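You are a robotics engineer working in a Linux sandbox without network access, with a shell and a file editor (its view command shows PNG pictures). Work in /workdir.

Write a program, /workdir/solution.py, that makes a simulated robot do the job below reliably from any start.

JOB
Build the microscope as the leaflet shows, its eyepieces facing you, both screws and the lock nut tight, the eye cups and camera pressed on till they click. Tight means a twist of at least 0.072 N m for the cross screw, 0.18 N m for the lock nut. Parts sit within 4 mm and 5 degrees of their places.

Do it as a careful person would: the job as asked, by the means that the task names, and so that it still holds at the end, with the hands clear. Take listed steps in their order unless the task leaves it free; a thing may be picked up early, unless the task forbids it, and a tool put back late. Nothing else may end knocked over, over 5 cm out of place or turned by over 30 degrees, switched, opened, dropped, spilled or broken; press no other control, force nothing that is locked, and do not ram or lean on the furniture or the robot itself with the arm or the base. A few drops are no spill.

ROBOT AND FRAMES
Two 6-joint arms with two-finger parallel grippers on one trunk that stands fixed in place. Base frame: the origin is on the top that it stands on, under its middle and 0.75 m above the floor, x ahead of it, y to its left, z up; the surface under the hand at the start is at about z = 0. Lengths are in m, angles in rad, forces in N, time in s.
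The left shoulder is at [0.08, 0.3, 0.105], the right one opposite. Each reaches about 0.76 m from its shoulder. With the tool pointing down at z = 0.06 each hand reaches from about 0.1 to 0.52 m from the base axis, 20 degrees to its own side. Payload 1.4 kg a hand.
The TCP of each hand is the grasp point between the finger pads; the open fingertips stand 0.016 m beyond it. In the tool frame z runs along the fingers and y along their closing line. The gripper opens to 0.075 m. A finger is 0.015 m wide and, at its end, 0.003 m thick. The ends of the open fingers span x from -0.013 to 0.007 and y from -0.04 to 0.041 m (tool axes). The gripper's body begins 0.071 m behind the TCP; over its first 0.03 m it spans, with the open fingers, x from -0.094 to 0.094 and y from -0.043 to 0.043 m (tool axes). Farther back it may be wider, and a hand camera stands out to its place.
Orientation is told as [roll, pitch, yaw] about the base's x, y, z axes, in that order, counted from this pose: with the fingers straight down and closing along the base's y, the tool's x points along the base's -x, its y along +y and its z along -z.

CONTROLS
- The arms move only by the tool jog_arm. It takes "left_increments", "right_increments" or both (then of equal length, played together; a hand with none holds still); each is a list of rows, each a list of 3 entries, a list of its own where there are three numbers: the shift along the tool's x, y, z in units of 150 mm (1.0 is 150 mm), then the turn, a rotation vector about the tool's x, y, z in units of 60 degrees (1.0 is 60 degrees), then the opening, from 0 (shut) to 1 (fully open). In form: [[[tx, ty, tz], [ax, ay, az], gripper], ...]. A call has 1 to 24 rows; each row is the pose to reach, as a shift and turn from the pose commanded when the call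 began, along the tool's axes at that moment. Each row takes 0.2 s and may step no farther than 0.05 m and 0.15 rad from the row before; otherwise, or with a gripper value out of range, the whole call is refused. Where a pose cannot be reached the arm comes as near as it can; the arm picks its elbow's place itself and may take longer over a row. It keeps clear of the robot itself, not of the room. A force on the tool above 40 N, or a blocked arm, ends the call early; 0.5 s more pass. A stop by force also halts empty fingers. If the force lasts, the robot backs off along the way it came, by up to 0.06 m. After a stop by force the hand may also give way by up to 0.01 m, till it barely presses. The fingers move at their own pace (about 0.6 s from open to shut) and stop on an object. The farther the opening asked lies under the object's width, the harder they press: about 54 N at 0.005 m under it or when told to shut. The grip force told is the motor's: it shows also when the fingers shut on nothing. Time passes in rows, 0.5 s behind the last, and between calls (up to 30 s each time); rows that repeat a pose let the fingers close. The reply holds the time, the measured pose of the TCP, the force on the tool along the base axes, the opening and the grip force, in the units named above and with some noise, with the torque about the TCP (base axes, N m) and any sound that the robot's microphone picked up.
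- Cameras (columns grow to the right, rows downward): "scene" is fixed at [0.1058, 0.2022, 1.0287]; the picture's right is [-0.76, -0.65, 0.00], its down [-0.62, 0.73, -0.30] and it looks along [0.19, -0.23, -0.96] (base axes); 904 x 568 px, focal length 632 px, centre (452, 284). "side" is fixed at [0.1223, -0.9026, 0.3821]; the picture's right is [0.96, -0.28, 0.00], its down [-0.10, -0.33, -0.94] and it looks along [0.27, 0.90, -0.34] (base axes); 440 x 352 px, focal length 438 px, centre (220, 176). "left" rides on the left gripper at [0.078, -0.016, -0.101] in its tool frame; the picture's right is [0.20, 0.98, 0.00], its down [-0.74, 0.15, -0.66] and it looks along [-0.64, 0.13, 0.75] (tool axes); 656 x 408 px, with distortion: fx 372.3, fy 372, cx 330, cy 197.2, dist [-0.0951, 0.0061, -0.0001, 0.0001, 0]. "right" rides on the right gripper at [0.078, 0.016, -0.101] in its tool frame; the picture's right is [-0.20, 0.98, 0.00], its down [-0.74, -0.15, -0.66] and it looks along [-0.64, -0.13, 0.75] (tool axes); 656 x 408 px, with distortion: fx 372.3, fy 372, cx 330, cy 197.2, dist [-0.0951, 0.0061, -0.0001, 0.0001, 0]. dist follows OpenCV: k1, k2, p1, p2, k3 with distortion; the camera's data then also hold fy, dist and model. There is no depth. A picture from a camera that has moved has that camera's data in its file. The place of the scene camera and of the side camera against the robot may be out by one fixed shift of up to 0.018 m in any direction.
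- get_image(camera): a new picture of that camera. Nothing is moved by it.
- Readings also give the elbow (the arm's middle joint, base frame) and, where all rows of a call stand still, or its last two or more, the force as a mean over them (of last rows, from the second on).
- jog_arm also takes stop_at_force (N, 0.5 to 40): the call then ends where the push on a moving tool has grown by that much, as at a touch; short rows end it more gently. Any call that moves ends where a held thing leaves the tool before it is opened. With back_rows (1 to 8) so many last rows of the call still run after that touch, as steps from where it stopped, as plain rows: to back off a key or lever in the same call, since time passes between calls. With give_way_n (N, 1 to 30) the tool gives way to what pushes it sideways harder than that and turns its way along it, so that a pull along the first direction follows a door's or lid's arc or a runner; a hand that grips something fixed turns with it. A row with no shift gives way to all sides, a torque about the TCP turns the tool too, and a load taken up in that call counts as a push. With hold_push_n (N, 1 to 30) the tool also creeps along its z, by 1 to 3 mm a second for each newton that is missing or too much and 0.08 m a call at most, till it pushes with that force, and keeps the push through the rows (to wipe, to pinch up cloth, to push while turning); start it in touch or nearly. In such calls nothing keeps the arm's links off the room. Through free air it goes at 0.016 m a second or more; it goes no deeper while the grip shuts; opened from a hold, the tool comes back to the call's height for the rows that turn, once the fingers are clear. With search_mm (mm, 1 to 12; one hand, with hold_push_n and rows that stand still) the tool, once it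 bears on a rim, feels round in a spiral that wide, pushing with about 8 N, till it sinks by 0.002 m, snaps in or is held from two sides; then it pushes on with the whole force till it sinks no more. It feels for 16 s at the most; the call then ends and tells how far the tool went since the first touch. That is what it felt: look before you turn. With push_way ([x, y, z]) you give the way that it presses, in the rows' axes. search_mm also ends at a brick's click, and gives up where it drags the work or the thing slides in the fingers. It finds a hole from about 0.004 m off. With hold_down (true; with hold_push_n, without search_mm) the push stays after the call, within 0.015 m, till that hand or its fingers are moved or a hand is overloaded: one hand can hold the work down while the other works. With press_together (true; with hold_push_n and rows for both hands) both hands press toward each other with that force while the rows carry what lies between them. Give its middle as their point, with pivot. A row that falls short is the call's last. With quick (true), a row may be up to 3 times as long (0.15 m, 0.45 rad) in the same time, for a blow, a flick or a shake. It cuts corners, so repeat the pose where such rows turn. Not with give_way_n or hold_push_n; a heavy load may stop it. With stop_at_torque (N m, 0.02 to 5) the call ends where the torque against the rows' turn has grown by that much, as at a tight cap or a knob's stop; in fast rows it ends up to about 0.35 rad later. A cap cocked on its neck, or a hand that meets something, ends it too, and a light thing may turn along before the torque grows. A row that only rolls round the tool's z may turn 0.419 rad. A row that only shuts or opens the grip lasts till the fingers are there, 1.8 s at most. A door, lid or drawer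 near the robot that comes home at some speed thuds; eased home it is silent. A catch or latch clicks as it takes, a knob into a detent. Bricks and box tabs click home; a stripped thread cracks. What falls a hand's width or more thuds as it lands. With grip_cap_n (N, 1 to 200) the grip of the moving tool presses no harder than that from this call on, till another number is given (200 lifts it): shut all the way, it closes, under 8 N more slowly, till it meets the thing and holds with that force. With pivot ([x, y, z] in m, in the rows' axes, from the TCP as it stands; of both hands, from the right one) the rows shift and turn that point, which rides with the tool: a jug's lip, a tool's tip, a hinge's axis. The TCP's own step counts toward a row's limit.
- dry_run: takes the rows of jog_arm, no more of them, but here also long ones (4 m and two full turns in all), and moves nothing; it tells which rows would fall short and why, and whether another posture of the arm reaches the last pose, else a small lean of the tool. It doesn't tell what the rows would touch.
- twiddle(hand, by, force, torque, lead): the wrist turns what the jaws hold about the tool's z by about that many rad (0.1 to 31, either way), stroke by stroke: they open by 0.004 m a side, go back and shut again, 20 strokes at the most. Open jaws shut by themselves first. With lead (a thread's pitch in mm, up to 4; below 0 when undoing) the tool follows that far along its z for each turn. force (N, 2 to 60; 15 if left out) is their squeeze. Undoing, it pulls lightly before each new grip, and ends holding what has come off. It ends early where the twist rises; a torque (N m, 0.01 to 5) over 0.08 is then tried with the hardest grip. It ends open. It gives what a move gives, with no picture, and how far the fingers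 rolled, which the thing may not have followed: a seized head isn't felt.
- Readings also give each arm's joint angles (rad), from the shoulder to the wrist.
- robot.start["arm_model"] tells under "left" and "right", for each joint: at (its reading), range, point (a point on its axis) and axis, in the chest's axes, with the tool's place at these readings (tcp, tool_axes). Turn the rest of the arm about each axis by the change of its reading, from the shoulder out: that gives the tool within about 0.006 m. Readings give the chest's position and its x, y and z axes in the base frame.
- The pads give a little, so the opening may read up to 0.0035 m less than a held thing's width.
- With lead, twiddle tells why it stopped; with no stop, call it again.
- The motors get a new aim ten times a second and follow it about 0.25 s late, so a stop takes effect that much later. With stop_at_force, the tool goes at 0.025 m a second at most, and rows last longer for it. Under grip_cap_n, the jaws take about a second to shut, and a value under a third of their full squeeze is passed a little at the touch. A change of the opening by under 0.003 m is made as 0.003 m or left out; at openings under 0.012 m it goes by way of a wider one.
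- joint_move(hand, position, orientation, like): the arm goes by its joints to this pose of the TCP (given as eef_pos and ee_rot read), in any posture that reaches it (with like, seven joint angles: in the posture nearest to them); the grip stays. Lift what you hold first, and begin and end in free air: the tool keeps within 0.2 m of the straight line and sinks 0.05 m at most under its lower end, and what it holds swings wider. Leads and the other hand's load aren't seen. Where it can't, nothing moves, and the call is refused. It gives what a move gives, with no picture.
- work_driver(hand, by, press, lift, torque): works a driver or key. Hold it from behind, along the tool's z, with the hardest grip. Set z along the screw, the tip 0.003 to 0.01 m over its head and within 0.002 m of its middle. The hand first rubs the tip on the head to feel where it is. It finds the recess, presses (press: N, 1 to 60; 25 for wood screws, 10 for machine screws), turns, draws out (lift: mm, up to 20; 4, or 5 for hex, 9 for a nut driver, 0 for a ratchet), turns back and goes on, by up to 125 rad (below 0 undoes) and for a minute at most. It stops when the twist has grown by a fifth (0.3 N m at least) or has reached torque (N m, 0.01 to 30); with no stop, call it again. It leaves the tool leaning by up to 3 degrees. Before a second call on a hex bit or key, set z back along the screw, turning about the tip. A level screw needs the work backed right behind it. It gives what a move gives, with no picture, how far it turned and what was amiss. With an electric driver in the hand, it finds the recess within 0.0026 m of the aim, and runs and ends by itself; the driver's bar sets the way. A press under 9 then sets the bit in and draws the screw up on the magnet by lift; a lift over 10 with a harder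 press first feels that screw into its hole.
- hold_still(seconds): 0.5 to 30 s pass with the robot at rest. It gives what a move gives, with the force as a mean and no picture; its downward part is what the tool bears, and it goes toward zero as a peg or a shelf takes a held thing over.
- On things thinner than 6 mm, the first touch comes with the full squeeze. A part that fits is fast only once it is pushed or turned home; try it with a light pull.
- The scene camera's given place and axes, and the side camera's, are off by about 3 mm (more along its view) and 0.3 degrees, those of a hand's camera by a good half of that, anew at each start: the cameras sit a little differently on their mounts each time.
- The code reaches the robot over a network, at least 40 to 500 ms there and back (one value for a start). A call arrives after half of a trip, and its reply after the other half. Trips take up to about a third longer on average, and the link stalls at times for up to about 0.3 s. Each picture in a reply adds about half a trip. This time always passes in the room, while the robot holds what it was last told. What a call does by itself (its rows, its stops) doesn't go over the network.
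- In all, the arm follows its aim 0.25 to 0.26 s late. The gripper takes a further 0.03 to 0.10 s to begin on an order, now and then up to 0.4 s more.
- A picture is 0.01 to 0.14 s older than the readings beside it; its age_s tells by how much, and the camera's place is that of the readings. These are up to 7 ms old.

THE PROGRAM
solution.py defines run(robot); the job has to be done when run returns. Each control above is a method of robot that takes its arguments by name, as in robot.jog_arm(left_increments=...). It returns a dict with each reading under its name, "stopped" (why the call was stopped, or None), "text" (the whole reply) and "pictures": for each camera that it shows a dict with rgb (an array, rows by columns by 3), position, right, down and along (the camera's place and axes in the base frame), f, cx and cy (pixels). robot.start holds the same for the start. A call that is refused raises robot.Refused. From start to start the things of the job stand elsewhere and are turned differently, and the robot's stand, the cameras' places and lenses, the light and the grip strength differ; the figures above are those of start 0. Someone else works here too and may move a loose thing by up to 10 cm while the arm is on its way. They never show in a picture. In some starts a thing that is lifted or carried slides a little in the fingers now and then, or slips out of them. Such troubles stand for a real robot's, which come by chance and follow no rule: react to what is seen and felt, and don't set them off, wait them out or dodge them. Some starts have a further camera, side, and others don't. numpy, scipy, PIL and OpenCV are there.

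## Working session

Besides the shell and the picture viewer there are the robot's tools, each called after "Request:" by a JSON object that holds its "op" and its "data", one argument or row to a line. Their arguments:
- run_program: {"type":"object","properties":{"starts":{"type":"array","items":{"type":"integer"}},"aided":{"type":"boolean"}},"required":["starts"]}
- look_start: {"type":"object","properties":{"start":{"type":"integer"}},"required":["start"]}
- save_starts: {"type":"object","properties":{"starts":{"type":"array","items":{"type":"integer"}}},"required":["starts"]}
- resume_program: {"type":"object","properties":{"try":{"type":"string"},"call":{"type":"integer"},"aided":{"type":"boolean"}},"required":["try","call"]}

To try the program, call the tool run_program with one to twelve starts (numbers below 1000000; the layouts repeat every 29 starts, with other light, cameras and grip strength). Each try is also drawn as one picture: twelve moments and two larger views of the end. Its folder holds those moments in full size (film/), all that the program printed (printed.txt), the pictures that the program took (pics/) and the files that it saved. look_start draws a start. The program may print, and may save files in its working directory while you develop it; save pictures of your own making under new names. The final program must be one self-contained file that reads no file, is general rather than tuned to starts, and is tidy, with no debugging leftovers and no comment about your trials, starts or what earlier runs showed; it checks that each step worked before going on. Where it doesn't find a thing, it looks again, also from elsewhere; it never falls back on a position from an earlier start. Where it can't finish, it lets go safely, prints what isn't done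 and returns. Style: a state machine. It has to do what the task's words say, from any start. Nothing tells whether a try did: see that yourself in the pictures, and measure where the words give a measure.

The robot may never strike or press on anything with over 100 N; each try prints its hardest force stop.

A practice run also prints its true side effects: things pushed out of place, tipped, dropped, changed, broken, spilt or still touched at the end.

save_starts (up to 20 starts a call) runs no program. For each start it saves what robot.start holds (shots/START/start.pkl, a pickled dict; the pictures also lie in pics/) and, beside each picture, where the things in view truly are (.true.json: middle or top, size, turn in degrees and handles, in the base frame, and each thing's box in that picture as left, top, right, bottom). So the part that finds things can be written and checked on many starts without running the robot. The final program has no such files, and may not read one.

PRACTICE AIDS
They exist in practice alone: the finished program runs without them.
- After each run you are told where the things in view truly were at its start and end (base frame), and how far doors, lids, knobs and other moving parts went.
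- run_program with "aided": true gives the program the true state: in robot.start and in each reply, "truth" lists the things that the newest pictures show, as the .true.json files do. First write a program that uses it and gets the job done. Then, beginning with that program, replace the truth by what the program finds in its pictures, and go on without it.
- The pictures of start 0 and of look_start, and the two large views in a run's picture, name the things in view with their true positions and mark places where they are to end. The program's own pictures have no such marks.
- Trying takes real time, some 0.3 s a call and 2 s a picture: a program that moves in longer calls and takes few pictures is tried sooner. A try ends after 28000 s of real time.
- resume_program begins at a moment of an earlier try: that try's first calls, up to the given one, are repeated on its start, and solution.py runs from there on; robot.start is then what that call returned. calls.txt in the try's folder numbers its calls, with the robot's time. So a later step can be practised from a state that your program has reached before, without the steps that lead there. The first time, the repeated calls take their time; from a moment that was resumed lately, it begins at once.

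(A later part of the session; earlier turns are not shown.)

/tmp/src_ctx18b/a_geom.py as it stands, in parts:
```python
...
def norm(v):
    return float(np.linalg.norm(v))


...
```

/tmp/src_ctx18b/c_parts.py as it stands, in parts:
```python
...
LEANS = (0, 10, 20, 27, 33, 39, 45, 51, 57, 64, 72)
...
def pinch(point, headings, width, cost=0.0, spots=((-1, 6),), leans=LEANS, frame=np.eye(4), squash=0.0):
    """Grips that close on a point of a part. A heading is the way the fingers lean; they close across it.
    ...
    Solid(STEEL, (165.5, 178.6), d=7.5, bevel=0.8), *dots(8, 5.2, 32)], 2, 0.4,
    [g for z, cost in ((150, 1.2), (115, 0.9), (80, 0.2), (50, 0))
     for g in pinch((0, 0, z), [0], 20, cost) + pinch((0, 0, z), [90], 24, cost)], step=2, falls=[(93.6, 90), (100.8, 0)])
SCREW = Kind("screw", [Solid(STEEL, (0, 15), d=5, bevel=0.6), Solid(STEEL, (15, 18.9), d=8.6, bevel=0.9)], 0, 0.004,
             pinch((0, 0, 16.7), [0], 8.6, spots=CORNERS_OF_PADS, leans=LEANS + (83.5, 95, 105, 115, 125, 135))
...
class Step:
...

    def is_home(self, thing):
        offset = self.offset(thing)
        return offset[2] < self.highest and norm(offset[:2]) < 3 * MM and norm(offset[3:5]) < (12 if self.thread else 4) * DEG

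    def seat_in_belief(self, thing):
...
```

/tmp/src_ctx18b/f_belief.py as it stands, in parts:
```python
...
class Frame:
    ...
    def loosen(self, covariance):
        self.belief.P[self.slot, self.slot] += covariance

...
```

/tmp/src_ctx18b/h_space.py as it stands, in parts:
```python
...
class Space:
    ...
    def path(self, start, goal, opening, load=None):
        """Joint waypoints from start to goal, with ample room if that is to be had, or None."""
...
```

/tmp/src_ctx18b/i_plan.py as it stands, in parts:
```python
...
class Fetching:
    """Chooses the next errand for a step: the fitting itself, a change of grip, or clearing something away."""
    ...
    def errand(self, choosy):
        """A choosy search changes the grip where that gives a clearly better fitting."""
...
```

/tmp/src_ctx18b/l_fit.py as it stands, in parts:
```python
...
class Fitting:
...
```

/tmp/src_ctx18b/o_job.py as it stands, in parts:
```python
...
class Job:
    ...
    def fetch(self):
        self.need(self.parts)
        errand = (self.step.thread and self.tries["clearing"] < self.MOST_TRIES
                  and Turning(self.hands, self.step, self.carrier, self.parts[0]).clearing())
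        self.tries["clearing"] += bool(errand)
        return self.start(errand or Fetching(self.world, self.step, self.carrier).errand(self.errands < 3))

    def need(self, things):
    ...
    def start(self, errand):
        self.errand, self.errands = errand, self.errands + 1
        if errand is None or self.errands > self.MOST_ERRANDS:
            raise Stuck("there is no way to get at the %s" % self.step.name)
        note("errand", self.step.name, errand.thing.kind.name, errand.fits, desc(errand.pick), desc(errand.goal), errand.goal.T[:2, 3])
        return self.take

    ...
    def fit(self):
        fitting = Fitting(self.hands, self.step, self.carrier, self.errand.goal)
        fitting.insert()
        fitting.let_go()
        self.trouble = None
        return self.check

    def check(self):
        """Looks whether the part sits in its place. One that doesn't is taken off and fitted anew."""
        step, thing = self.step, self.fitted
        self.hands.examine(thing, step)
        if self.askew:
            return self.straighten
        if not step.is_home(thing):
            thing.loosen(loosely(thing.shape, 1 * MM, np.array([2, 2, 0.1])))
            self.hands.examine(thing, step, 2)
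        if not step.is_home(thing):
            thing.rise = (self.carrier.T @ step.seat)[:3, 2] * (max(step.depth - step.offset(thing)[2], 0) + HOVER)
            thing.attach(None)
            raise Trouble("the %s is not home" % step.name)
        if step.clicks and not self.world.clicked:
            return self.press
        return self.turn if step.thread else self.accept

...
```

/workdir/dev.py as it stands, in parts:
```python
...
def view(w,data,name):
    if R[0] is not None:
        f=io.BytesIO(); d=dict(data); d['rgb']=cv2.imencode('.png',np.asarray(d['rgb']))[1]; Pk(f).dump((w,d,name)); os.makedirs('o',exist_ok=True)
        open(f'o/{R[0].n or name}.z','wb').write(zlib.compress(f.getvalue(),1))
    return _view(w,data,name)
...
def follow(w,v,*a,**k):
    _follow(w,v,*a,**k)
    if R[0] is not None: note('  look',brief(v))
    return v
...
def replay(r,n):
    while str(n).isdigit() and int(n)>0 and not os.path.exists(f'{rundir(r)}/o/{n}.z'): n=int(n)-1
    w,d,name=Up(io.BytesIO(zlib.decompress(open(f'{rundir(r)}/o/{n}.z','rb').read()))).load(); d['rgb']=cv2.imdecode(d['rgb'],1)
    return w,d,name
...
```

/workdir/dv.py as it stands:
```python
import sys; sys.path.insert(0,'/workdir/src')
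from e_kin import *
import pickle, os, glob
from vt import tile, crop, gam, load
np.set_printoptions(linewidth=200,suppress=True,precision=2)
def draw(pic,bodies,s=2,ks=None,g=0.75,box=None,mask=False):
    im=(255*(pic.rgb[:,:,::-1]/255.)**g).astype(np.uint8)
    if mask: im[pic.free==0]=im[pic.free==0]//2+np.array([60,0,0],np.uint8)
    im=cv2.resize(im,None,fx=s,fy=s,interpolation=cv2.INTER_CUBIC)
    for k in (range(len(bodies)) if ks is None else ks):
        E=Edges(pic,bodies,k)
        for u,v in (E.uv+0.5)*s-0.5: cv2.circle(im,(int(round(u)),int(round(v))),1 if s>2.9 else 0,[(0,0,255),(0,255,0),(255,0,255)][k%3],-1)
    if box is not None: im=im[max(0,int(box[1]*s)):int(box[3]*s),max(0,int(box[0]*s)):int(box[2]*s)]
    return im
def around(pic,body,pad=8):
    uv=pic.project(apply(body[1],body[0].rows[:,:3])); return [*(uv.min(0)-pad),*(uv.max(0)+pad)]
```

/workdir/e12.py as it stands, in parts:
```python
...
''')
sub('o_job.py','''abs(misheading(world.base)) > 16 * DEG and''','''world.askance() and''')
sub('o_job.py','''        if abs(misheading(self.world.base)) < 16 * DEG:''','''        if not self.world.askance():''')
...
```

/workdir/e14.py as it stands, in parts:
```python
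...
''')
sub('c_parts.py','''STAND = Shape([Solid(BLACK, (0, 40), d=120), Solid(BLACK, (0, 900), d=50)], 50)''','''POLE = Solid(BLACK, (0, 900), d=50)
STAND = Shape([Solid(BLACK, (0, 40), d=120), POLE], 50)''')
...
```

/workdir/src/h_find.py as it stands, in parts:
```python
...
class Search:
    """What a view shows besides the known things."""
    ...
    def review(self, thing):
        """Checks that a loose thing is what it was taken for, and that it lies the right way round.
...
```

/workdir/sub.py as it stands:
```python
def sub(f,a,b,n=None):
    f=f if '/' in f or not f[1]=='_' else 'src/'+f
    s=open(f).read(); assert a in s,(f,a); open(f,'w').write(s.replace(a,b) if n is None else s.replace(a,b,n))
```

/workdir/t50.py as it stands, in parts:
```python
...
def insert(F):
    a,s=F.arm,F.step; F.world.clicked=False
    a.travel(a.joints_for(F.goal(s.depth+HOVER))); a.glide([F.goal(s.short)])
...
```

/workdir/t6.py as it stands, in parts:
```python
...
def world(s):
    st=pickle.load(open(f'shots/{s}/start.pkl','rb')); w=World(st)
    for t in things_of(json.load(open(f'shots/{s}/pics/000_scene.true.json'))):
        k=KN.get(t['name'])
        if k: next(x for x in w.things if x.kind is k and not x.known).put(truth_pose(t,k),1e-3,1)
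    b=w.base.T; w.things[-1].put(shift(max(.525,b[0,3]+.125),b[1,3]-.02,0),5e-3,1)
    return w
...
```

```bash
cd /workdir; cat src/g_world.py; cat src/m_turn.py
```

```text
from f_belief import *
# ---------------------------------------------------------------------------------------------
# The things on the table, followed from picture to picture.

HOVER = 17 * MM
SEEN, LIKELY, SURE = 0.45, 1.3, 1.55


def on_table(T, metres, degrees):
    """The covariance of a thing that rests on the table and may slide and turn there."""
    A = adjoint(inv(T) @ shift(T[0, 3], T[1, 3], 0))
    return A @ spread((metres, metres, 0.05 * MM), np.array([0.03, 0.03, degrees])) @ A.T


def loosely(shape, metres, degrees):
    """The covariance of a thing that may shift any way and turn about its middle."""
    A = adjoint(pose(shape.centre))
    return A @ spread(metres, degrees) @ A.T


def misheading(base):
    """The turn that makes the base face the robot."""
    return (math.pi / 2 - yaw_of(base.T)) % (2 * math.pi) - math.pi


class Thing(Frame):
    """A part or fixture.

    grain is the finest pixel size at which its kind has been checked and worth the best match found then.
    play is how it may move in its seat, and rise the way by which it comes free.
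    misses counts the pictures that have lacked it since it was last seen. Once it has been lost, it may have fallen over."""

    def __init__(self, belief, kind):
        super().__init__(belief, None, np.eye(4), np.zeros((6, 6)))
        self.kind, self.shape, self.known, self.grain, self.worth = kind, kind.shape, False, math.inf, 0.0
        self.play, self.rise, self.misses, self.fallen = np.zeros((6, 6)), UP * HOVER, 0, False

    @property
    def rests(self):
        return self.kind.rests if self.fallen else self.kind.rests[:1]

    @property
    def loose(self):
        return self.parent is None and not any(getattr(other, "parent", None) is self for other in self.belief.members)

    @property
    def spins(self):
        return self.play[5, 5] > (2 * DEG) ** 2

    def spin(self):
        """The covariance of an unnoticed turn in its seat."""
        return np.diag(np.eye(6)[5] * self.play[5, 5])

    def put(self, T, metres, degrees):
        self.reset(None, T, on_table(T, metres, degrees if self.kind.has_heading(T) else 0.1))
        self.known, self.rise, self.misses = True, UP * HOVER, 0

    def relabel(self, T):
        """Takes a pose that leaves the thing alike as its pose."""
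        A, P = adjoint(inv(T) @ self.T), self.belief.P
        self.local = self.local @ inv(self.T) @ T
        P[self.slot] = A @ P[self.slot]
        P[:, self.slot] = P[:, self.slot] @ A.T

    def nudged(self):
        """The covariance of an unnoticed push or slip."""
        if self.parent is None:
            return on_table(self.T, 5 * MM, 6 if self.kind.has_heading(self.T) else 0.1)
        return loosely(self.shape, 3 * MM, np.array([4, 4, 6 if self.kind.folds else 0.1]))


class View:
    """A picture, the camera that took it, and how well each thing was seen in it."""

    def __init__(self, picture, camera):
        self.picture, self.camera = picture, camera
        self.quality, self.amount = {}, {}

    def shows(self, thing):
        return self.quality.get(thing, 0.0) > SEEN

    def support(self, thing):
        """How well a thing was seen together with what rides on it, which vouches for it where its own outline is faint."""
        group = [thing] + [t for t in self.quality if t.parent is thing]
        return np.average([self.quality.get(t, 0.0) for t in group], weights=[self.amount.get(t, 0.0) + 1 for t in group])

    def lacks(self, thing, quality=SEEN):
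        return thing in self.quality and self.amount[thing] > 20 and self.quality[thing] <= quality


ROBOT = [(STAND, np.eye(4))] + [(ARM_FOOT, shift(x, y, 0)) for x, y, _ in ROOT.values()]


def note(*words):
    pass


def desc(stance):
    return ""


class Table:
    """A map of where the table has been seen bare, where something unknown lies on it, and how smooth it has looked."""

    CELL, CORNER, SIZE, CLUTTER = 5 * MM, np.array([-0.06, -0.9]), (160, 300), 0.028

    def __init__(self):
        self.points = np.c_[np.indices(self.SIZE).reshape(2, -1).T * self.CELL + self.CORNER, np.zeros(np.prod(self.SIZE))]
        self.bare, self.taken = np.zeros(self.SIZE, bool), np.zeros(self.SIZE, bool)
        self.room, self.smoothness = np.ones(self.SIZE), np.zeros(self.SIZE, int)

    def spacing(self, mask):
        return cv2.distanceTransform(mask.astype(np.uint8), cv2.DIST_L2, 5).clip(0, 200) * self.CELL

    def around(self, things):
        """The cells under and next to these things."""
        named = np.zeros(self.SIZE, np.uint8)
        for thing in things:
            cells = (apply(thing.T, thing.kind.skin)[:, :2] - self.CORNER) / self.CELL
            cv2.fillConvexPoly(named, cv2.convexHull(np.round(cells[:, ::-1]).astype(np.int32)), 1)
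        return self.spacing(named == 0) <= 0.02

    def mark(self, bare, taken, marred, things):
        self.smoothness = np.clip(self.smoothness + np.where(marred, -2, bare).reshape(self.SIZE), -3, 1)
        self.bare |= bare.reshape(self.SIZE)
        self.taken = (self.taken | taken.reshape(self.SIZE)) & ~self.around(things)
        self.room = self.spacing(self.bare | ~self.taken)

    def vacate(self, thing):
        """Where a part has stood, another can stand."""
        self.smoothness[self.around([thing])] = 1

    def distances(self, points):
        """How far points are from the table and from the unknown things on it."""
        i, j = np.clip(np.round((points[:, :2] - self.CORNER) / self.CELL).astype(int), 0, np.array(self.SIZE) - 1).T
        return np.minimum(points[:, 2], np.hypot(self.room[i, j], np.maximum(points[:, 2] - self.CLUTTER, 0)))

    def insets(self, points):
        """How far points lie inside the table's edges, as far as those have been seen."""
        low, high = np.percentile(self.points[self.bare.ravel(), :2], (0.2, 99.8), axis=0)
        return np.minimum(points[..., :2] - low, high - points[..., :2]).min(-1)

    def clear_points(self, radius):
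        x = self.points[:, 0]
        return self.points[(self.spacing(self.smoothness > 0).ravel() > radius) & (x > 0.05) & (x < 0.62)][::3]

    def shun(self, point):
        self.smoothness[(np.linalg.norm(self.points[:, :2] - point[:2], axis=1) < 0.02).reshape(self.SIZE)] = -3


class World:
    def __init__(self, start):
        self.belief = Belief()
        self.tools = {hand: Tool(self.belief, hand, inverse(hand, told_pose(start, hand))) for hand in HANDS}
        self.cameras = {hand: tool.camera for hand, tool in self.tools.items()}
        self.cameras["scene"] = Frame(self.belief, None, camera_pose(start["pictures"]["scene"]), spread(10 * MM, 0.5))
        self.things = [Thing(self.belief, kind) for kind in [BASE, *(step.kind for step in STEPS), BLOCK, LEAFLET, LEAFLET]]
        self.base, self.table, self.refused, self.mirages = self.things[0], Table(), [], []
        self.clicked = self.thudded = False
        self.rng = np.random.default_rng(0)
        self.blanks = {hand: Picture(start["pictures"][hand]) for hand in HANDS}

    def listen(self, reply):
        heard = " ".join(line for line in reply["text"].splitlines() if line.startswith("heard"))
        self.clicked |= "click" in heard or "snap" in heard
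        self.thudded |= "thud" in heard

    def refuses(self, hand, q):
        """Whether an attempt has failed at about these joint angles."""
        return any(hand == other and np.abs(q - p).max() < 0.2 for other, p in self.refused)

    def doubt_in(self, thing):
        """Gives up a thing's place. It will take a better match to find it there again."""
        thing.known = False
        self.mirages.append((thing.kind, thing.T[:3, 3]))

    def worth_needed(self, kind, T):
        count = sum(other is kind and norm(place - T[:3, 3]) < 0.02 for other, place in self.mirages)
        return min(LIKELY + 0.08 * count, SURE)

    def doubtful(self):
        return [thing for thing in self.movable() if thing.worth < SURE]

    def known(self):
        return [thing for thing in self.things if thing.known]

    def movable(self):
        return [thing for thing in self.known() if thing.loose and thing.kind.grips]

    def built(self):
        return [thing for thing in self.known() if thing is self.base or isinstance(thing.parent, Thing)]

    def coming(self, kind):
        """The shapes and poses of the parts that are still to be built on before the last one of a kind is fetched."""
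        poses, bodies = {"base": self.base.T @ rz(misheading(self.base) * self.askance())}, []
        for step in STEPS[:max(k for k, step in enumerate(STEPS) if step.kind is kind)]:
            poses[step.name] = poses[step.carrier] @ step.seat
            bodies.append((step.kind.shape, poses[step.name]))
        return bodies[len(self.built()) - 1:]

    def askance(self, degrees=16):
        """Whether the base has to be turned to face the robot."""
        return abs(misheading(self.base)) > degrees * DEG

    def may_hold(self, place):
        """Whether a place is near enough to the base for a part of its kit to lie there."""
        return abs(place[1] - self.base.T[1, 3]) < 0.52 if self.base.known else place[1] < 0.45

    def obstacles(self, without=None):
        """The shapes and poses of the known things. Where the next kit's leaflet has not been made out, it is given room."""
        bodies = [(thing.shape, thing.T) for thing in self.known() if thing is not without]
        if self.base.known and not any(thing.known and not self.may_hold(thing.T[:3, 3]) for thing in self.things[-2:]):
            bodies.append((LEAFLET.shape, shift(0.52, self.base.T[1, 3] + 0.72, 0)))
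        return bodies

    def screened(self, point, eye):
        """Whether a leaflet stands in or near a line of sight."""
        line = point + np.outer(np.linspace(0.15, 1, 12), eye - point)
        return any(t.shape.distance(apply(inv(t.T), line)).min() < 0.018 for t in self.things[-2:] if t.known)

    def unknown_height(self):
        """How high the tallest part stands that has not been found."""
        return max([t.shape.high[2] for t in self.things[:-3] if not t.known], default=0.0)

    def hide_fingers(self, picture, hand, opening):
        for hull in finger_hulls(hand, opening):
            picture.cover(apply(inv(self.cameras[hand].local), hull), 4, picture.free)

    def blank(self, hand, opening):
        """A picture that only tells which part of a hand camera's view the fingers leave free."""
        picture = copy.copy(self.blanks[hand])
        picture.free = picture.free.copy()
        self.hide_fingers(picture, hand, opening)
        return picture

    def view(self, data, name):
        """Makes a view of a camera's picture, with the robot masked out."""
        picture, camera = Picture(data), self.cameras[name]
        back = inv(camera.T)
        for hand, tool in self.tools.items():
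            if hand == name:
                self.hide_fingers(picture, hand, tool.width)
            else:
                picture.cover_balls(moved(back, tool.balls(tool.q, tool.width)))
        return View(picture, camera)

    def fit(self, view, thing, extra=0.0):
        back = inv(view.camera.T)
        others = [t for t in self.known() if t is not thing and (t in view.amount or t.kind is LEAFLET)]
        bodies = [(t.shape, t.T) for t in [thing] + others] + ROBOT
        return Fit(view.picture, [(shape, back @ T) for shape, T in bodies], thing.doubt(view.camera) + extra)

    def observe(self, view, thing, steady=False):
        """Fits a thing to a view and corrects the belief by it. A steady thing is sought farther off only if it isn't seen."""
        best, tool = self.fit(view, thing), view.camera.parent
        view.amount[thing] = best.amount
        if best.amount < 6:
            return
        may_stray = best.amount > (60 if thing is self.base else 15) and not isinstance(thing.parent, Thing)
        if best.solve().quality < (SEEN if steady else 0.7) and may_stray:
            wide = self.fit(view, thing, thing.nudged()).solve()
            moves = best.edges.jacobian(view.picture, best.guess) @ (wide.x - best.x)
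            if wide.quality > max(best.quality + 0.15, 0.7 if steady else 0.55) and np.abs(moves).max() > 2.5:
                note("  nudged", thing.kind.name, best.quality, wide.quality, wide.x)
                thing.loosen(thing.nudged())
                if tool and not any(view.shows(t) and t.parent is not tool for t in view.quality):
                    tool.loosen(6 * tool.wobble())
                best = wide
        view.quality[thing] = best.quality if best.misfit < 40 else 0.0
        thing.misses += best.amount > 40 and best.quality < 0.25
        if view.shows(thing):
            thing.misses = 0
            self.belief.observe(thing.against(view.camera)[1], *best.information())

    def seek(self, view, thing, poses, doubt):
        """Tries a thing that is seen badly, together with what rides on it, at other poses against its parent.

        A pose doesn't count as better just for hiding the edges that match badly."""
        local, group = thing.local, [thing] + [t for t in view.amount if t.parent is thing]
        carried = [adjoint(inv(t.T) @ thing.T) for t in group]
        share = (thing.doubt(thing.parent) + doubt) @ np.linalg.pinv(thing.doubt(view.camera) + doubt)
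        now = view.support(thing)
        found, enough = [(max(0.55, now + 0.15), None)], sum(view.amount.get(t, 0.0) for t in group) / 2
        for thing.local in poses:
            fits = [self.fit(view, t, A @ doubt @ A.T) for t, A in zip(group, carried)]
            seen = [fit.solve() for fit in fits if fit.amount > 15]
            if seen and sum(fit.amount for fit in seen) > (enough if now > 0.3 else min(enough, 40)):
                quality = np.average([fit.quality for fit in seen], weights=[fit.amount for fit in seen])
                found.append((quality, thing.local @ nudge(share @ fits[0].x) if fits[0] in seen else thing.local))
        quality, T = max(found, key=lambda f: f[0])
        thing.local = local if T is None else T
        note("  sought", thing.kind.name, now, max([f[0] for f in found[1:]], default=0), twist(inv(local) @ thing.local))
        if T is not None:
            thing.loosen(doubt)
            for t in group:
                self.observe(view, t)

    def follow(self, view, steady=None):
        """Fits the known things to a view, the plainest first. Two like parts that turn out to be in one place are one."""
        back = inv(view.camera.T)
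        view.amount = {t: 0.0 for t in self.known() if view.picture.may_show(apply(back @ t.T, t.shape.centre), t.shape.radius)}
        amounts = {t: self.fit(view, t).amount * (3 if t.kind is BASE else 1) for t in view.amount if t.kind is not LEAFLET}
        for thing in sorted(amounts, key=lambda t: -amounts[t]):
            self.observe(view, thing, thing is steady)
        for a, b in itertools.combinations(sorted(self.movable(), key=lambda t: -t.worth), 2):
            b.known &= a.kind is not b.kind or norm(apply(a.T - b.T, a.shape.centre)) > 0.4 * a.shape.radius
        return view
from l_fit import *
# ---------------------------------------------------------------------------------------------
# Running a screw or a nut down. The tool can't stand upright over either, so the leaning hand
# pinches the head and swings round the thread's axis, stroke by stroke. Its pads are the clutch.


class Swing:
    """A way to hold a head, and the angles round its axis between which the hand is free to go."""

    def __init__(self, hand, lean, flip):
        self.hand, self.lean, self.flip, self.first, self.last = hand, lean, flip, 0.0, 0.0

    @property
    def middle(self):
        return (self.first + self.last) / 2

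    @property
    def size(self):
        return self.first - self.last

    def shortened(self, size):
        swing, half = copy.copy(self), min(size, self.size) / 2
        swing.first, swing.last = self.middle + half, self.middle - half
        return swing


class Turning:
    def __init__(self, hands, step, carrier, thing):
        self.hands, self.step, self.carrier, self.thing = hands, step, carrier, thing
        self.head, self.thread = step.kind.shape.solids[-1], step.thread
        self.opening = 2 * self.head.outer[0] + 6 * MM
        self.arm, self.blanks = None, 0

    def goal(self, swing, angle, height):
        """The tool's pose, with the fingers' lowest corner on the axis, for a head that stands so high."""
        corner = self.head.T[2, 3] - self.head.height + max(height, 0) + self.thread.over
        return (self.carrier.T @ self.step.seat @ rz(angle) @ shift(0, 0, corner)
                @ ry(-swing.lean) @ DOWN @ rz(swing.flip) @ mm(6 if swing.flip else -7, 0, -16))

    def plan(self, ignored=()):
        """The swing that is longest, and easy on the joints."""
        planner, angles, options = Planner(self.hands.world, self.thing, ignored), np.arange(360, 0, -4) * DEG, []

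        def free(swing, angle):
            poses = [self.goal(swing, angle, height) for height in (2 * MM, self.thread.travel + 8 * MM)]
            return (all(planner.strain(swing.hand, T) < math.inf for T in poses)
                    and planner.crowding(swing.hand, poses, self.opening + 7 * MM) < math.inf)

        for swing in [Swing(hand, lean * DEG, flip) for hand in HANDS for lean in (*LEANS[1:-1], 15, 54) for flip in (0, math.pi)]:
            marks = [free(swing, angle) for angle in angles] * 2
            count, k = max(((marks[k:k + 30] + [False]).index(False), k) for k in range(len(angles)))
            swing.first, swing.last = angles[k], angles[k] - (count - 1) * 4 * DEG
            options.append((count * (1 if swing.hand == "right" else 0.7) - 3 * swing.lean, swing))
        return max(options, key=lambda option: option[0])[1]

    def clearing(self):
        """An errand that takes a part away, if the swing is short and would be clearly longer for it."""
        world = self.hands.world
        loose, now = world.movable(), self.plan()
        swing = now if now.size > 22 * DEG else self.plan(loose)
        note("swing", now.size / DEG, swing.size / DEG)
        if swing.size - now.size < 10 * DEG:
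            return None
        tool = world.tools[swing.hand]
        balls = np.vstack([tool.balls(tool.rough_joints(self.goal(swing, angle, 2 * MM)), self.opening + 7 * MM)
                           for angle in np.linspace(swing.first, swing.last, 8)])
        return removal(world, [thing for thing in loose if thing is not self.thing and touches(thing, balls, BODY_GAP)], balls)

    def approach(self, swing, height):
        """Brings the open fingers to the head, at the start of the swing."""
        arm, middle = self.hands.use(swing.hand), swing.middle
        arm.travel(arm.joints_for(self.goal(swing, middle, height + HOVER)), self.opening)
        for level, tolerance in ((height + 9 * MM, 1 * MM), (max(height, 4 * MM), 0.6 * MM)):
            self.hands.look(arm.hand, self.thing)
            arm.glide([self.goal(swing, middle, level)], 3 * MM)
            arm.settle(self.goal(swing, middle, level), tolerance, FINGERTIP)
        arm.glide([self.goal(swing, angle, height) for angle in np.linspace(middle, swing.first, 6)], 0.012)

    def rows(self, swing, height, push=0.0):
        angles = np.linspace(swing.first, swing.last, int(swing.size / 0.135) + 2)
        return [self.arm.command(shift(0, 0, -push * (angle < swing.first)) @ self.goal(swing, angle, height)) for angle in angles]

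    def holds_head(self):
        return abs(self.arm.tool.width - 2 * self.head.outer[0]) < 2.5 * MM

    def stroke(self, swing, height):
        """Pinches the head, swings ahead, lets go and swings back. Gives the angle swung, or None if the head was missed.

        The first strokes push the thread home. The twist is heeded only from the last one on, since side loads show in it too."""
        arm, each, lead = self.arm, self.thread.advance(swing.size), self.arm.lead
        rows = self.rows(swing, height, 1.5 * MM * (height > self.thread.travel - 3 * each))
        arm.grip(0, self.thread.squeeze, rows[1:], **{"stop_at_torque": self.thread.twist} if height < each else {})
        stopped, held = arm.reply["stopped"], self.holds_head()
        self.blanks = 0 if held or stopped else self.blanks + 1
        angle = norm(twist(inv(self.goal(swing, swing.first, height)) @ arm.tool.T)[3:]) if stopped else swing.size
        note("  stroke", height * 1e3, arm.tool.width, arm.force, np.array(arm.reply[arm.hand + "_wrist_torque"]), twist(inv(self.goal(swing, swing.last, height)) @ arm.tool.T))
        reached = min(range(len(rows)), key=lambda k: norm(rows[k] - arm.aim))
        arm.grip(self.opening, then=rows[max(reached - 1, 0)::-1])
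        error = apply(self.goal(swing, swing.first, height), FINGERTIP) - apply(arm.tool.T, FINGERTIP)
        arm.lead = np.clip(lead + np.r_[0.3 * error[:2], np.zeros(4)], -0.02, 0.02)
        if not held or norm(error) > 4 * MM or stopped and "torque" not in stopped:
            note("  missed", held, error * 1e3, stopped)
            return None
        return angle

    def leave(self, swing, height):
        self.thing.reset(self.carrier, self.step.seat @ shift(0, 0, max(height, 0)), spread(np.array([0.1, 0.1, 1.5]) * MM, 0.1))
        self.arm.glide([self.goal(swing, swing.first, height + 7 * MM), self.goal(swing, swing.middle, height + HOVER)], 6 * MM)

    def run_down(self, swing, height):
        """Turns till two strokes running are cut short or one misses. Gives the head's height and whether it was the former."""
        self.approach(swing, height)
        short = 0
        for _ in range(40):
            angle = self.stroke(swing, height)
            if angle is None:
                break
            height, short = max(height - self.thread.advance(angle), 0.0), (short + 1) * (angle < 0.7 * swing.size)
            if short == 2:
                break
        self.leave(swing, height)
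        return height, short == 2

    def pull_tight(self, swing):
        """Lets the pads slip on the head in two short strokes, and tells whether they had hold of it."""
        arm, held = self.arm, []
        swing = swing.shortened(24 * DEG)
        self.approach(swing, 0.0)
        rows, lead = self.rows(swing, 0.0), arm.lead
        for _ in range(2):
            arm.grip(0, self.thread.squeeze)
            held.append(self.holds_head() and arm.play(rows[1:]))
            note("  firm", held[-1], arm.tool.width, arm.force, np.array(arm.reply[arm.hand + "_wrist_torque"]), twist(inv(self.goal(swing, swing.last, 0)) @ arm.tool.T))
            arm.grip(self.opening, then=rows[-2::-1] if held[-1] else rows[:1])
        arm.lead = lead
        self.leave(swing, 0.0)
        return any(held)

    def run(self, again):
        """Runs the head down till it meets the twist and is seen to be down, then pulls it tight."""
        swing = self.plan()
        if swing.size < 10 * DEG:
            raise Stuck("no hand has room to turn the %s" % self.step.name)
        self.arm = self.hands.arms[swing.hand]
        height = float(np.clip(self.step.offset(self.thing)[2], 0, self.thread.travel)) if again else self.thread.travel
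        for _ in range(10):
            height, met = self.run_down(swing, height)
            if self.blanks > 4:
                self.hands.finds_on_table(self.thing, self.step, self.carrier)
                raise Trouble("the fingers shut on nothing where the %s should be" % self.step.name)
            if met:
                self.hands.examine(self.thing, self.step, 1)
                height = float(np.clip(self.step.offset(self.thing)[2], 0, self.thread.travel))
                if height < 1.8 * MM and self.pull_tight(swing):
                    return
        raise Trouble("the %s does not get tight" % self.step.name)
```

```bash
cd /workdir; ls runs/083_start1042 | head -20; head -c 1500 runs/083_start1042/calls.txt; echo; ls runs/083_start1042/pics | head -5; cat dev.py; cat build.py; cat rs.sh; cat solution.py
```

```text
calls.txt
ck
film
film.png
log.txt
o
pics
printed.txt
solution.py
1 11.6 s jog_arm
2 15.1 s jog_arm
3 17.2 s jog_arm
4 20.8 s jog_arm
5 21.0 s get_image
6 26.8 s jog_arm
7 30.1 s jog_arm
8 30.3 s get_image
9 37.3 s jog_arm
10 37.5 s get_image
11 42.5 s jog_arm
12 42.8 s get_image
13 49.5 s jog_arm
14 50.6 s jog_arm
15 50.8 s get_image
16 56.2 s jog_arm
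17 56.4 s get_image
18 64.4 s jog_arm
19 65.5 s jog_arm
20 70.4 s jog_arm
21 75.1 s jog_arm
22 76.6 s jog_arm
23 76.8 s get_image
24 83.4 s jog_arm
25 88.2 s jog_arm
26 89.9 s jog_arm
27 94.7 s jog_arm
28 96.0 s jog_arm
29 96.2 s get_image
30 99.7 s jog_arm
31 100.0 s get_image
32 105.4 s jog_arm
33 110.1 s jog_arm
34 111.0 s jog_arm
35 111.2 s get_image
36 112.9 s jog_arm
37 113.1 s get_image
38 114.3 s jog_arm
39 115.6 s jog_arm
40 116.5 s jog_arm
41 117.4 s jog_arm
42 119.1 s jog_arm
43 120.6 s jog_arm
44 126.2 s jog_arm
45 127.7 s jog_arm
46 127.9 s get_image
47 129.0 s jog_arm
48 130.5 s jog_arm
49 130.7 s get_image
50 131.8 s jog_arm
51 132.1 s get_image
52 135.2 s jog_arm
53 135.4 s get_image
54 137.3 s jog_arm
55 138.6 s jog_arm
56 140.1 s jog_arm
57 140.3 s get_image
58 145.3 s jog_arm
59 145.5 s get_image
60 149.4 s jog_arm
61 153.8 s jog_arm
62 154.0 s get_image
63 155.6 s jog_arm
64 159.6 s jog_arm
65 159.8 s get_image
66 163.1 s jog_arm
67 163.3 s get_image
68 167.5 s jog_arm
69 171.3 s jog_arm
70 171.5 s get_image
71 173.3 s jog_arm
72 173.6 s get_image
73 175.1 s jog_arm
74 176.0 s jog_arm
75 177.3 s jog_arm
76 178.2 s jog_arm
77 179.1 s jog_arm
78 180.0 s jog_arm
79 181.1 s jo
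000_left.json
000_left.png
000_right.json
000_right.png
000_scene.json
# dev harness: call counting, checkpoints, overlays, truth
import sys,os,pickle,json,time,io
sys.path[:0]=['/workdir','/workdir/src']
import importlib
MODS=sorted(f[:-3] for f in os.listdir('/workdir/src') if f.endswith('.py'))
top=importlib.import_module(MODS[-1]); globals().update({k:v for k,v in vars(top).items() if not k.startswith('__')})
import dv
from t6 import KN,truth_pose,things_of,LEAF,desc
import resource
def fmt(x):
    if isinstance(x,np.ndarray):
        if x.shape==(6,): return '[%s|%s]'%(' '.join('%.1f'%(v*1e3) for v in x[:3]),' '.join('%.1f'%(v/DEG) for v in x[3:]))
        return '['+' '.join('%.3g'%v for v in x.ravel())+']'
    return '%.4g'%x if isinstance(x,float) else str(x)
class Rob:
    def __init__(s,robot): s.r,s.n,s.start,s.Refused,s.t,s.truth=robot,0,robot.start,robot.Refused,0,None; s.log=open('log.txt','w')
    def __getattr__(s,k):
        def f(**kw):
            s.n+=1; r=getattr(s.r,k)(**kw); s.t=r.get('time_s',s.t)
            if 'truth' in r: s.truth=things_of(r['truth'])
            ex=[l for l in r.get('text','').split('\n') if not l.startswith(('time_s','left_','right_','chest','stops so far')) and 'joints allow' not in l and (k!='get_image' or 'heard' in l or 'snap' in l)]
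            if ex: s.note('   !',' / '.join(ex)[:400])
            return r
        return f
    def note(s,*a): print(s.n,*map(fmt,a),file=s.log,flush=True)
R=[None]
def _note(*a): R[0].note(*a) if R[0] else print(*map(fmt,a))
for m in MODS:
    if hasattr(sys.modules[m],'note'): sys.modules[m].note=_note; sys.modules[m].desc=desc
note=_note
NAMED={}
for k,v in list(globals().items()):
    if isinstance(v,Kind):
        NAMED[k]=v; NAMED[k+'.s']=v.shape
        for i,g in enumerate(v.grips): NAMED[f'{k}.g{i}']=g
for i,st in enumerate(STEPS): NAMED[f'st{i}']=st
IDS={id(v):k for k,v in NAMED.items()}
class Pk(pickle.Pickler):
    def persistent_id(s,o): return 'robot' if isinstance(o,Rob) else 'blanks' if type(o) is dict and isinstance(o.get('right'),Picture) else IDS.get(id(o))
class Up(pickle.Unpickler):
    def persistent_load(s,k): return R[0] if k=='robot' else World.blanks if k=='blanks' else NAMED[k]
World.blanks={h:Picture(pickle.load(open('/workdir/shots/1/start.pkl','rb'))['pictures'][h]) for h in HANDS}
def save(obj,tag):
    os.makedirs('ck',exist_ok=True); Pk(open(f'ck/{R[0].n}.pkl','wb')).dump(obj); note('== checkpoint',tag,'t=%.0f cpu=%.0f'%(R[0].t,time.process_time()))
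def restore(path):
    if R[0] is not None: R[0].n=int(os.path.basename(path)[:-4])
    return Up(open(path,'rb')).load()
import zlib
_view,_follow=World.view,World.follow
def view(w,data,name):
    if R[0] is not None:
        f=io.BytesIO(); d=dict(data); d['rgb']=cv2.imencode('.png',np.asarray(d['rgb']))[1]; Pk(f).dump((w,d,name)); os.makedirs('o',exist_ok=True)
        open(f'o/{R[0].n or name}.z','wb').write(zlib.compress(f.getvalue(),1))
    return _view(w,data,name)
def brief(v): return ' '.join(f'{t.kind.name.split()[-1][:5]}:{v.amount[t]:.0f}/{q:.2f}' for t,q in v.quality.items())
def follow(w,v,*a,**k):
    _follow(w,v,*a,**k)
    if R[0] is not None: note('  look',brief(v))
    return v
World.view,World.follow=view,follow
def rundir(r):
    import glob; r=str(r); return glob.glob(f'/workdir/runs/{int(r.split("_")[0]):03d}_start{r.split("_")[1] if "_" in r else "*"}')[0]
def replay(r,n):
    while str(n).isdigit() and int(n)>0 and not os.path.exists(f'{rundir(r)}/o/{n}.z'): n=int(n)-1
    w,d,name=Up(io.BytesIO(zlib.decompress(open(f'{rundir(r)}/o/{n}.z','rb').read()))).load(); d['rgb']=cv2.imdecode(d['rgb'],1)
    return w,d,name
def start(robot):
    R[0]=Rob(robot); return R[0]
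def from_truth(w,truth):
    for t in truth:
        k=KN.get(t['name'])
        if k is None: continue
        T=truth_pose(t,k)
        if any(x.kind is k and norm(apply(x.T,k.shape.centre)-apply(T,k.shape.centre))<0.012 for x in w.known()): continue
        x=next((x for x in w.things if x.kind is k and not x.known),None)
        if x: x.put(T,1.5*MM,1.5 if k.folds or k is SCREW else .1)
import o_job,traceback
o_job.desc=desc
UPTO=[99]; CAP=[2300]
def _ck(job):
    job.trouble=job.__dict__.get('trouble')
    save(job,'%s next=%s'%(job.step and job.step.name,job.state and job.state.__name__))
    if len(job.built)-1>=UPTO[0] or R[0].n>CAP[0]: job.state=None
o_job.checkpoint=_ck
def go(robot,resume=None,upto=99,fix=None):
    rob=start(robot); UPTO[0]=upto
    try:
        job=restore(f'/workdir/runs/{resume[0]}/ck/{resume[1]}.pkl') if resume else Job(rob)
        if fix: job=fix(job,rob) or job
        job.run()
    except Exception: note(traceback.format_exc())
Lost.__reduce__=lambda s:(Lost,(s.thing,))
Arm.holding=0.0
World.clicked=False
Thing.rise=UP*HOVER
Thing.play=np.zeros((6,6))
Tool.slack=0.0
World.refused=[]
World.rng=np.random.default_rng(0)
if os.getcwd()=='/workdir' and os.path.exists('v/a.png'): os.remove('v/a.png')
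class RR: Refused=KeyError
World.thudded=False
Grip.squared=None
Grip.pull=None
Thing.misses=0
Thing.fallen=False
Arm.balks=0
# concatenates src/*.py into final.py (and into solution.py with -s), without the development notes
import os,re,sys,ast,collections
HEAD='''"""Builds the bench microscope of the leaflet.

Every part is a small solid model whose edges are fitted to the pictures. One Kalman filter holds the
poses of the parts and the errors of the arms and cameras. A planner picks grips, regrips and paths
that are clear of everything known, and the state machine in Job takes the leaflet's steps in order:
take a part, fit it, check it, tighten or press it, and recover when a check fails.
"""
'''
out=[]
for f in sorted(os.listdir('src')):
    if not f.endswith('.py'): continue
    s=open('src/'+f).read()
    s=re.sub(r'^from [a-z]_\w+ import \*\n','',s,flags=re.M)
    s=re.sub(r'^def (note|desc|checkpoint)\(.*\n(    .*\n)+\n*','',s,flags=re.M)
    s=re.sub(r'^ +(\w+ and )?(note|checkpoint)\(.*\n','',s,flags=re.M)
    out.append(s.strip('\n'))
text=HEAD+'\n\n\n'.join(out)+'\n'
tree=ast.parse(text); compile(text,'final.py','exec')
open('final.py','w').write(text)
if '-s' in sys.argv: open('solution.py','w').write(text)
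words=collections.Counter(re.findall(r'\w+',text))
defined={n.name for n in ast.walk(tree) if isinstance(n,(ast.FunctionDef,ast.ClassDef))}|{n.id for n in ast.walk(tree) if isinstance(n,ast.Name) and isinstance(n.ctx,ast.Store)}|{n.attr for n in ast.walk(tree) if isinstance(n,ast.Attribute) and isinstance(n.ctx,ast.Store)}
print(text.count('\n'),'lines; used once:',[d for d in defined if words[d]==1],'; long lines:',sum(len(l)>150 for l in text.split('\n')), '; notes:',words['note'],words['desc'])
for fn in ast.walk(tree):
    if isinstance(fn,ast.FunctionDef):
        st={n.id for n in ast.walk(fn) if isinstance(n,ast.Name) and isinstance(n.ctx,ast.Store)}|{a.arg for a in fn.args.args}; ld={n.id for n in ast.walk(fn) if isinstance(n,ast.Name) and isinstance(n.ctx,ast.Load)}
        if st-ld-{'_','self'}: print('unused in',fn.name,st-ld-{'_','self'})
#!/bin/sh
# rs.sh TRY CALL UPTO [fixname]: write a solution.py that resumes the job (TRY - = fresh)
if [ "$1" = - ]; then R=None; else R="('$1',$2)"; fi
printf "import sys; sys.path.insert(0,'/workdir')\nfrom fixes import *\ndef run(robot): go(robot,$R,$3,${4:-None})\n" > /workdir/solution.py
import sys; sys.path.insert(0,'/workdir')
from fixes import *
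def run(robot): go(robot,None,99,None)
```

```bash
cd /workdir; cat > /tmp/e1.py <<'EOF'
import sys; sys.path.insert(0,'/workdir')
from sub import sub
sub('c_parts.py','''    def is_home(self, thing):
        offset = self.offset(thing)
        return offset[2] < self.highest and norm(offset[:2]) < 3 * MM and norm(offset[3:5]) < (12 if self.thread else 4) * DEG
''','''    def is_home(self, thing, clicked):
        """A click that was heard says more than a picture does."""
        offset = self.offset(thing) / (2.5 if self.clicks and clicked else 1)
        return offset[2] < self.highest and norm(offset[:2]) < 3 * MM and norm(offset[3:5]) < (12 if self.thread else 7 if self.clicks else 4) * DEG
''')
sub('o_job.py','''        if not step.is_home(thing):
            thing.loosen(''','''        if not step.is_home(thing, self.world.clicked):
            thing.loosen(''')
sub('o_job.py','''        if not step.is_home(thing):
            thing.rise''','''        if not step.is_home(thing, self.world.clicked):
            thing.rise''')
sub('o_job.py','''        return self.start(errand or Fetching(self.world, self.step, self.carrier).errand(self.errands < 3))
''','''        self.tries["fetching"] += 1
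        return self.start(errand or Fetching(self.world, self.step, self.carrier).errand(self.tries["fetching"] < self.MOST_TRIES))
''')
sub('o_job.py','''        fitting = Fitting(self.hands, self.step, self.carrier, self.errand.goal)
        fitting.insert()
''','''        fitting = Fitting(self.hands, self.step, self.carrier, self.errand.goal)
        self.tries["fetching"] = 0
        fitting.insert()
''')
sub('c_parts.py','''    [g for z, cost in ((150, 1.2), (115, 0.9), (80, 0.2), (50, 0))
     for g in pinch((0, 0, z), [0], 20, cost) + pinch((0, 0, z), [90], 24, cost)], step=2, falls=[(93.6, 90), (100.8, 0)])
''','''    [g for z, cost in ((150, 1.2), (115, 0.9), (80, 0.2), (50, 0)) for leans, more in ((LEANS[:-3], 0), (LEANS[-3:], 0.7))
     for heading, width in ((0, 20), (90, 24)) for g in pinch((0, 0, z), [heading], width, cost + more, leans=leans)],
    step=2, falls=[(93.6, 90), (100.8, 0)])
''')
EOF
python3 /tmp/e1.py; cat t103.py; cat t50.py | head -70; grep -h "errand column" runs/083*/log.txt | cut -c1-150
```

```text
from dev import *
from vt import tile
ims=[]
for n in (459,524,534,553):
    w,d,name=replay('83_1039',n); v=w.follow(w.view(d,name)); S=Search(w,v)
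    t=[t for t in v.quality if t.kind is SCREW][0]; S.explain(t)
    print(n,t.worth,v.quality[t],S.likeness(t.shape,t.T),S.match(SCREW,t.T))
    u,vv=v.picture.project(apply(S.back@t.T,t.shape.centre)).astype(int)
    sl=np.s_[max(vv-70,0):max(vv-70,0)+140,u-80:u+80]
    im=np.clip(v.picture.image,0,255).astype(np.uint8)[sl]; m=np.repeat((S.wood*200).astype(np.uint8)[...,None],3,2)[sl]
    ims+= [cv2.resize(x,None,fx=2,fy=2) for x in (im,m)]
tile(ims,4,'v/a.png')
# offline whole-job plan with an ideal robot from a survey checkpoint: t50.py 63_29 ...
from dev import *
import dev,glob,sys,o_job,k_hands,l_fit,m_turn,n_base,j_arm
LOG=[]
def nt(*a):
    if a[0] in('errand','errand staging','TROUBLE','facing','swing','pressing','straighten'): LOG.append(' '.join(map(fmt,a)))
for m in MODS:
    if hasattr(sys.modules[m],'note'): sys.modules[m].note=nt
class All(dict):
    def get(s,k,d=None): return 1.0
class FV:
    quality=All(); amount=All()
    def shows(s,t): return True
    def lacks(s,t,q=0): return False
def play(a,goals,**o):
    a.aim=a.told=goals[-1] if len(goals) else a.aim; a.tool.read(a.told); a.reply=dict(a.reply,stopped=None); return True
def grip(a,opening,cap=None,then=(),**o):
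    a.opening=opening; a.tool.width=max(opening,W[0]-1.5*MM if opening<W[0] else 0); a.play([a.aim,*then]); return a.tool.width
W=[0]
_seize=Hands.seize
def seize(H,t,st): W[0]=st.grip.width; return _seize(H,t,st)
_travel=Arm.travel
def travel(a,q,opening=None,floor=0.0):
    _travel(a,q,opening,floor)
    if not a.held: a.tool.width=a.opening
Arm.play,Arm.grip,Hands.seize,Arm.travel=play,grip,seize,travel
Hands.look=lambda H,*a,**k: FV()
Hands.vouches=lambda H,v,t: True
Hands.look_round=lambda H: None
Hands.find=lambda H,*a: [setattr(t,"known",True) for t in a[0] if t.kind is CUP]
Hands.search_at=lambda H,*a: []
def insert(F):
    a,s=F.arm,F.step; F.world.clicked=False
    a.travel(a.joints_for(F.goal(s.depth+HOVER))); a.glide([F.goal(s.short)])
Fitting.insert=insert
def trun(T,again):
    sw=T.plan(); LOG.append('turn %s %.0f'%(sw.hand,sw.size/DEG))
    if sw.size<10*DEG: raise Stuck('no room to turn')
    T.arm=T.hands.use(sw.hand); T.approach(sw,0.0); T.leave(sw,0.0)
Turning.run=trun
def push(P,aside): P.hands.world.clicked=True; return aside
Pressing.push=push
def ck(job):
    if job.state==job.accept and job.step.spins: job.fitted.reset(job.carrier,job.step.seat.copy(),np.eye(6)*1e-8)
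    if job.trouble and job.state in(job.recover,job.give_up) and not hasattr(job,'saved'):
        job.saved=1; os.makedirs('off/ck',exist_ok=True); Pk(open(f'off/ck/{job.tag}.pkl','wb')).dump(job)
o_job.checkpoint=ck
def ex(H,t,step,skipped=0):
    if step.spins: t.reset(t.parent,step.seat.copy(),np.eye(6)*1e-8)
    for b in H.world.built():
        if b.parent and b.doubt(b.parent)[5,5]>1e-3: b.reset(b.parent,b.local,np.eye(6)*1e-8)
    return 1.0
Hands.examine=ex
def first(r):
    ns=sorted(int(os.path.basename(f)[:-4]) for f in glob.glob(rundir(r)+'/ck/*.pkl')); return restore(f'{rundir(r)}/ck/{ns[0]}.pkl')
ALL=[f'59_{s}' for s in (6,8,9,10,11,12,13,14)]+[f'63_{s}' for s in (29,30,31,32,33,34,36,44,45,46,47)]+[f'64_{s}' for s in range(48,58)]
if __name__=='__main__':
    v='-v' in sys.argv; args=[a for a in sys.argv[1:] if a!='-v']
    for r in ALL[0::2] if args==['a'] else ALL[1::2] if args==['b'] else args:
        J=first(r); J.tag=int(r.split('_')[1]); LOG.clear(); t0=time.process_time()
        J.robot=RR
        miss=[t.kind.name for t in J.world.things[:-3] if not t.known]
        with contextlib.redirect_stdout(io.StringIO()): J.run()
        er=[l for l in LOG if l.startswith('errand')]
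        print(r,'layout',J.tag%29,'built',len(J.built)-1,'errands',len(er),'missing',miss,'cpu %.0f'%(time.process_time()-t0),[l for l in LOG if l.startswith('turn')],flush=True)
        for l in LOG:
            if v or l.startswith(('TROUBLE','errand staging')): print('    ',l[:200],flush=True)
181 errand column column False r c0.6 l64 w20 h58 z82 r c0.7 l64 w20 h90 z82 [0.375 -0.055]
201 errand column column True r c1.4 l51 w20 h91^ z55 r c1.0 l51 w20 h-92^ z55 b0.4 [0.421 -0.382]
161 errand column column True r c0.8 l39 w20 h-10^ z85 r c1.1 l39 w20 h-90^ z85 b0.4 [0.444 -0.415]
131 errand column column False r c0.7 l57 w20 h88 z82 r c0.7 l57 w20 h120 z82 [0.29 0.055]
155 errand column column True r c0.7 l27 w20 h121^ z86 r c1.2 l27 w20 h88^ z86 b0.4 [0.418 -0.102]
124 errand column column False r c0.7 l57 w20 h72 z82 r c0.6 l57 w20 h60 z82 [0.435 -0.075]
147 errand column column True r c0.8 l33 w24 h-31^ z86 r c1.1 l33 w24 h89^ z86 b0.4 [0.396 -0.227]
150 errand column column False l c0.7 l57 w20 h-3 z82 l c0.8 l57 w20 h0 z82 [0.28 0.07]
178 errand column column True r c0.8 l27 w20 h-0^ z86 r c1.3 l27 w20 h87^ z86 b0.4 [0.379 -0.0939]
266 errand column column True r c0.7 l39 w20 h88^ z85 r c1.4 l39 w20 h78^ z85 b0.5 [0.441 -0.317]
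290 errand column column True r c0.7 l39 w20 h90^ z85 r c1.4 l39 w20 h78^ z85 b0.5 [0.441 -0.317]
288 errand column column False r c0.6 l57 w20 h0 z82 r c0.7 l57 w20 h60 z82 [0.475 -0.265]
314 errand column column True r c0.8 l39 w20 h59^ z85 r c1.2 l39 w20 h-90^ z85 b0.4 [0.424 -0.485]
375 errand column column False r c1.3 l64 w20 h73 z82 r c0.8 l64 w20 h120 z82 [0.235 -0.01]
400 errand column column True r c0.7 l27 w20 h120^ z86 r c1.2 l27 w20 h90^ z86 b0.4 [0.429 -0.187]
149 errand column column False r c0.6 l57 w24 h-1 z82 r c0.7 l57 w24 h60 z82 [0.19 0.025]
176 errand column column True r c0.7 l27 w20 h149^ z86 r c1.4 l27 w20 h85^ z86 b0.4 [0.425 -0.0757]
139 errand column column False l c0.7 l57 w24 h-28 z82 l c0.9 l57 w24 h30 z82 [0.32 0.055]
165 errand column column True r c0.7 l39 w20 h120^ z85 r c1.6 l39 w20 h97^ z85 b0.5 [0.469 -0.0676]
162 errand column column False r c0.7 l57 w24 h-11 z82 r c0.6 l57 w24 h-0 z82 [0.54 0.07]
189 errand column column True r c0.8 l64 w24 h-0 z52 r c2.5 l64 w24 h-2 z52 b1.0 [0.44 -0.27]
329 errand column column False r c0.6 l64 w24 h29 z82 r c0.7 l64 w24 h30 z82 [0.47 -0.095]
356 errand column column True r c0.6 l57 w24 h29 z82 r c3.2 l57 w24 h-2 z82 b2.6 [0.44 -0.27]
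522 errand column column True r c1.3 l20 w24 h32 z120 r c2.3 l20 w24 h-2 z120 b1.0 [0.44 -0.27]
116 errand column column True r c0.8 l39 w20 h96^ z85 r c1.1 l39 w20 h-92^ z85 b0.4 [0.445 -0.366]
```

```bash
cd /workdir; (timeout 500 python3 t50.py 64_56 64_52 -v 2>&1 | grep -E "layout|column|TROUBLE" | cut -c1-170) & (timeout 500 python3 t50.py 63_36 64_57 -v 2>&1 | grep -E "layout|column|TROUBLE" | cut -c1-170; cat > t105.py <<'EOF'
from dev import *
for n in (459,524,534,553):
    w,d,name=replay('83_1039',n); v=w.follow(w.view(d,name)); S=Search(w,v)
    ts=[t for t in v.quality if t.kind is SCREW and t.loose]
    for t in ts:
        T=t.T.copy(); S.review(t); print(n,t.worth,v.quality[t],v.amount[t],t.known,norm((t.T-T)[:3,3])*1e3)
EOF
python3 t105.py) ; wait
```

```text
63_36 layout 7 built 19 errands 27 missing [] cpu 63 ['turn right 48', 'turn right 44', 'turn right 116']
     errand column column False r c1.3 l39 w24 h-18 z119 r c1.4 l39 w24 h90 z119 [0.44 -0.11]
     errand column column True r c0.7 l33 w24 h90^ z86 r c1.1 l33 w24 h89^ z86 b0.4 [0.399 -0.227]
64_57 layout 28 built 19 errands 25 missing [] cpu 60 ['turn right 48', 'turn right 28', 'turn right 116']
     errand column column False r c1.3 l20 w24 h6 z120 r c1.4 l20 w24 h30 z120 [0.23 -0.24]
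     errand column column True r c0.5 l51 w20 h-60^ z55 r c0.9 l51 w20 h-92^ z55 b0.3 [0.447 -0.365]
  nudged screw 0.5332 0.7142 [0.1 -1.0 0.4|-0.1 -0.0 0.0]
   review screw -0.1462 -0.09619
459 1.7535646968905931 0.7142041668502099 36.457323367005245 True 0.0
   review screw 0.4088 0.4588
   patch [323 52] 27.74 0.4138 wooden block -1.00
524 1.6162649677253875 0.8968924017173955 34.35364980661143 True 0.0
   review screw 0.4029 0.4529
   patch [323 101] 15.07 0.467 wooden block -1.00
534 1.6248529852727382 0.8971209240776168 33.83691359788435 True 0.0
   review screw 0.1032 0.1532
   patch [312 93] 12.15 0.4618 wooden block -1.00
553 1.570555586546155 0.6943541107795256 40.739394993809896 True 0.0
```

```bash
cd /workdir; (timeout 500 python3 t50.py 64_56 -v 2>&1 | grep -E "layout|column|TROUBLE|Error" | cut -c1-170) & (timeout 500 python3 t50.py 64_52 -v 2>&1 | grep -E "layout|column|TROUBLE|Error" | cut -c1-170); wait
```

```text
64_56 layout 27 built 19 errands 28 missing [] cpu 71 ['turn right 32', 'turn right 32', 'turn right 116']
     errand column column False r c0.9 l39 w20 h80^ z85 r c0.7 l39 w20 h-90^ z85 [0.41 -0.41]
     errand column column True r c1.3 l20 w24 h-0 z120 r c2.3 l20 w24 h-2 z120 b1.0 [0.447 -0.267]
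64_52 layout 23 built 19 errands 27 missing [] cpu 79 ['turn right 56', 'turn right 24', 'turn right 116']
     errand column column True l c1.6 l33 w20 h0 z119 l c2.5 l33 w20 h-93 z119 b1.1 [0.335 -0.073]
```

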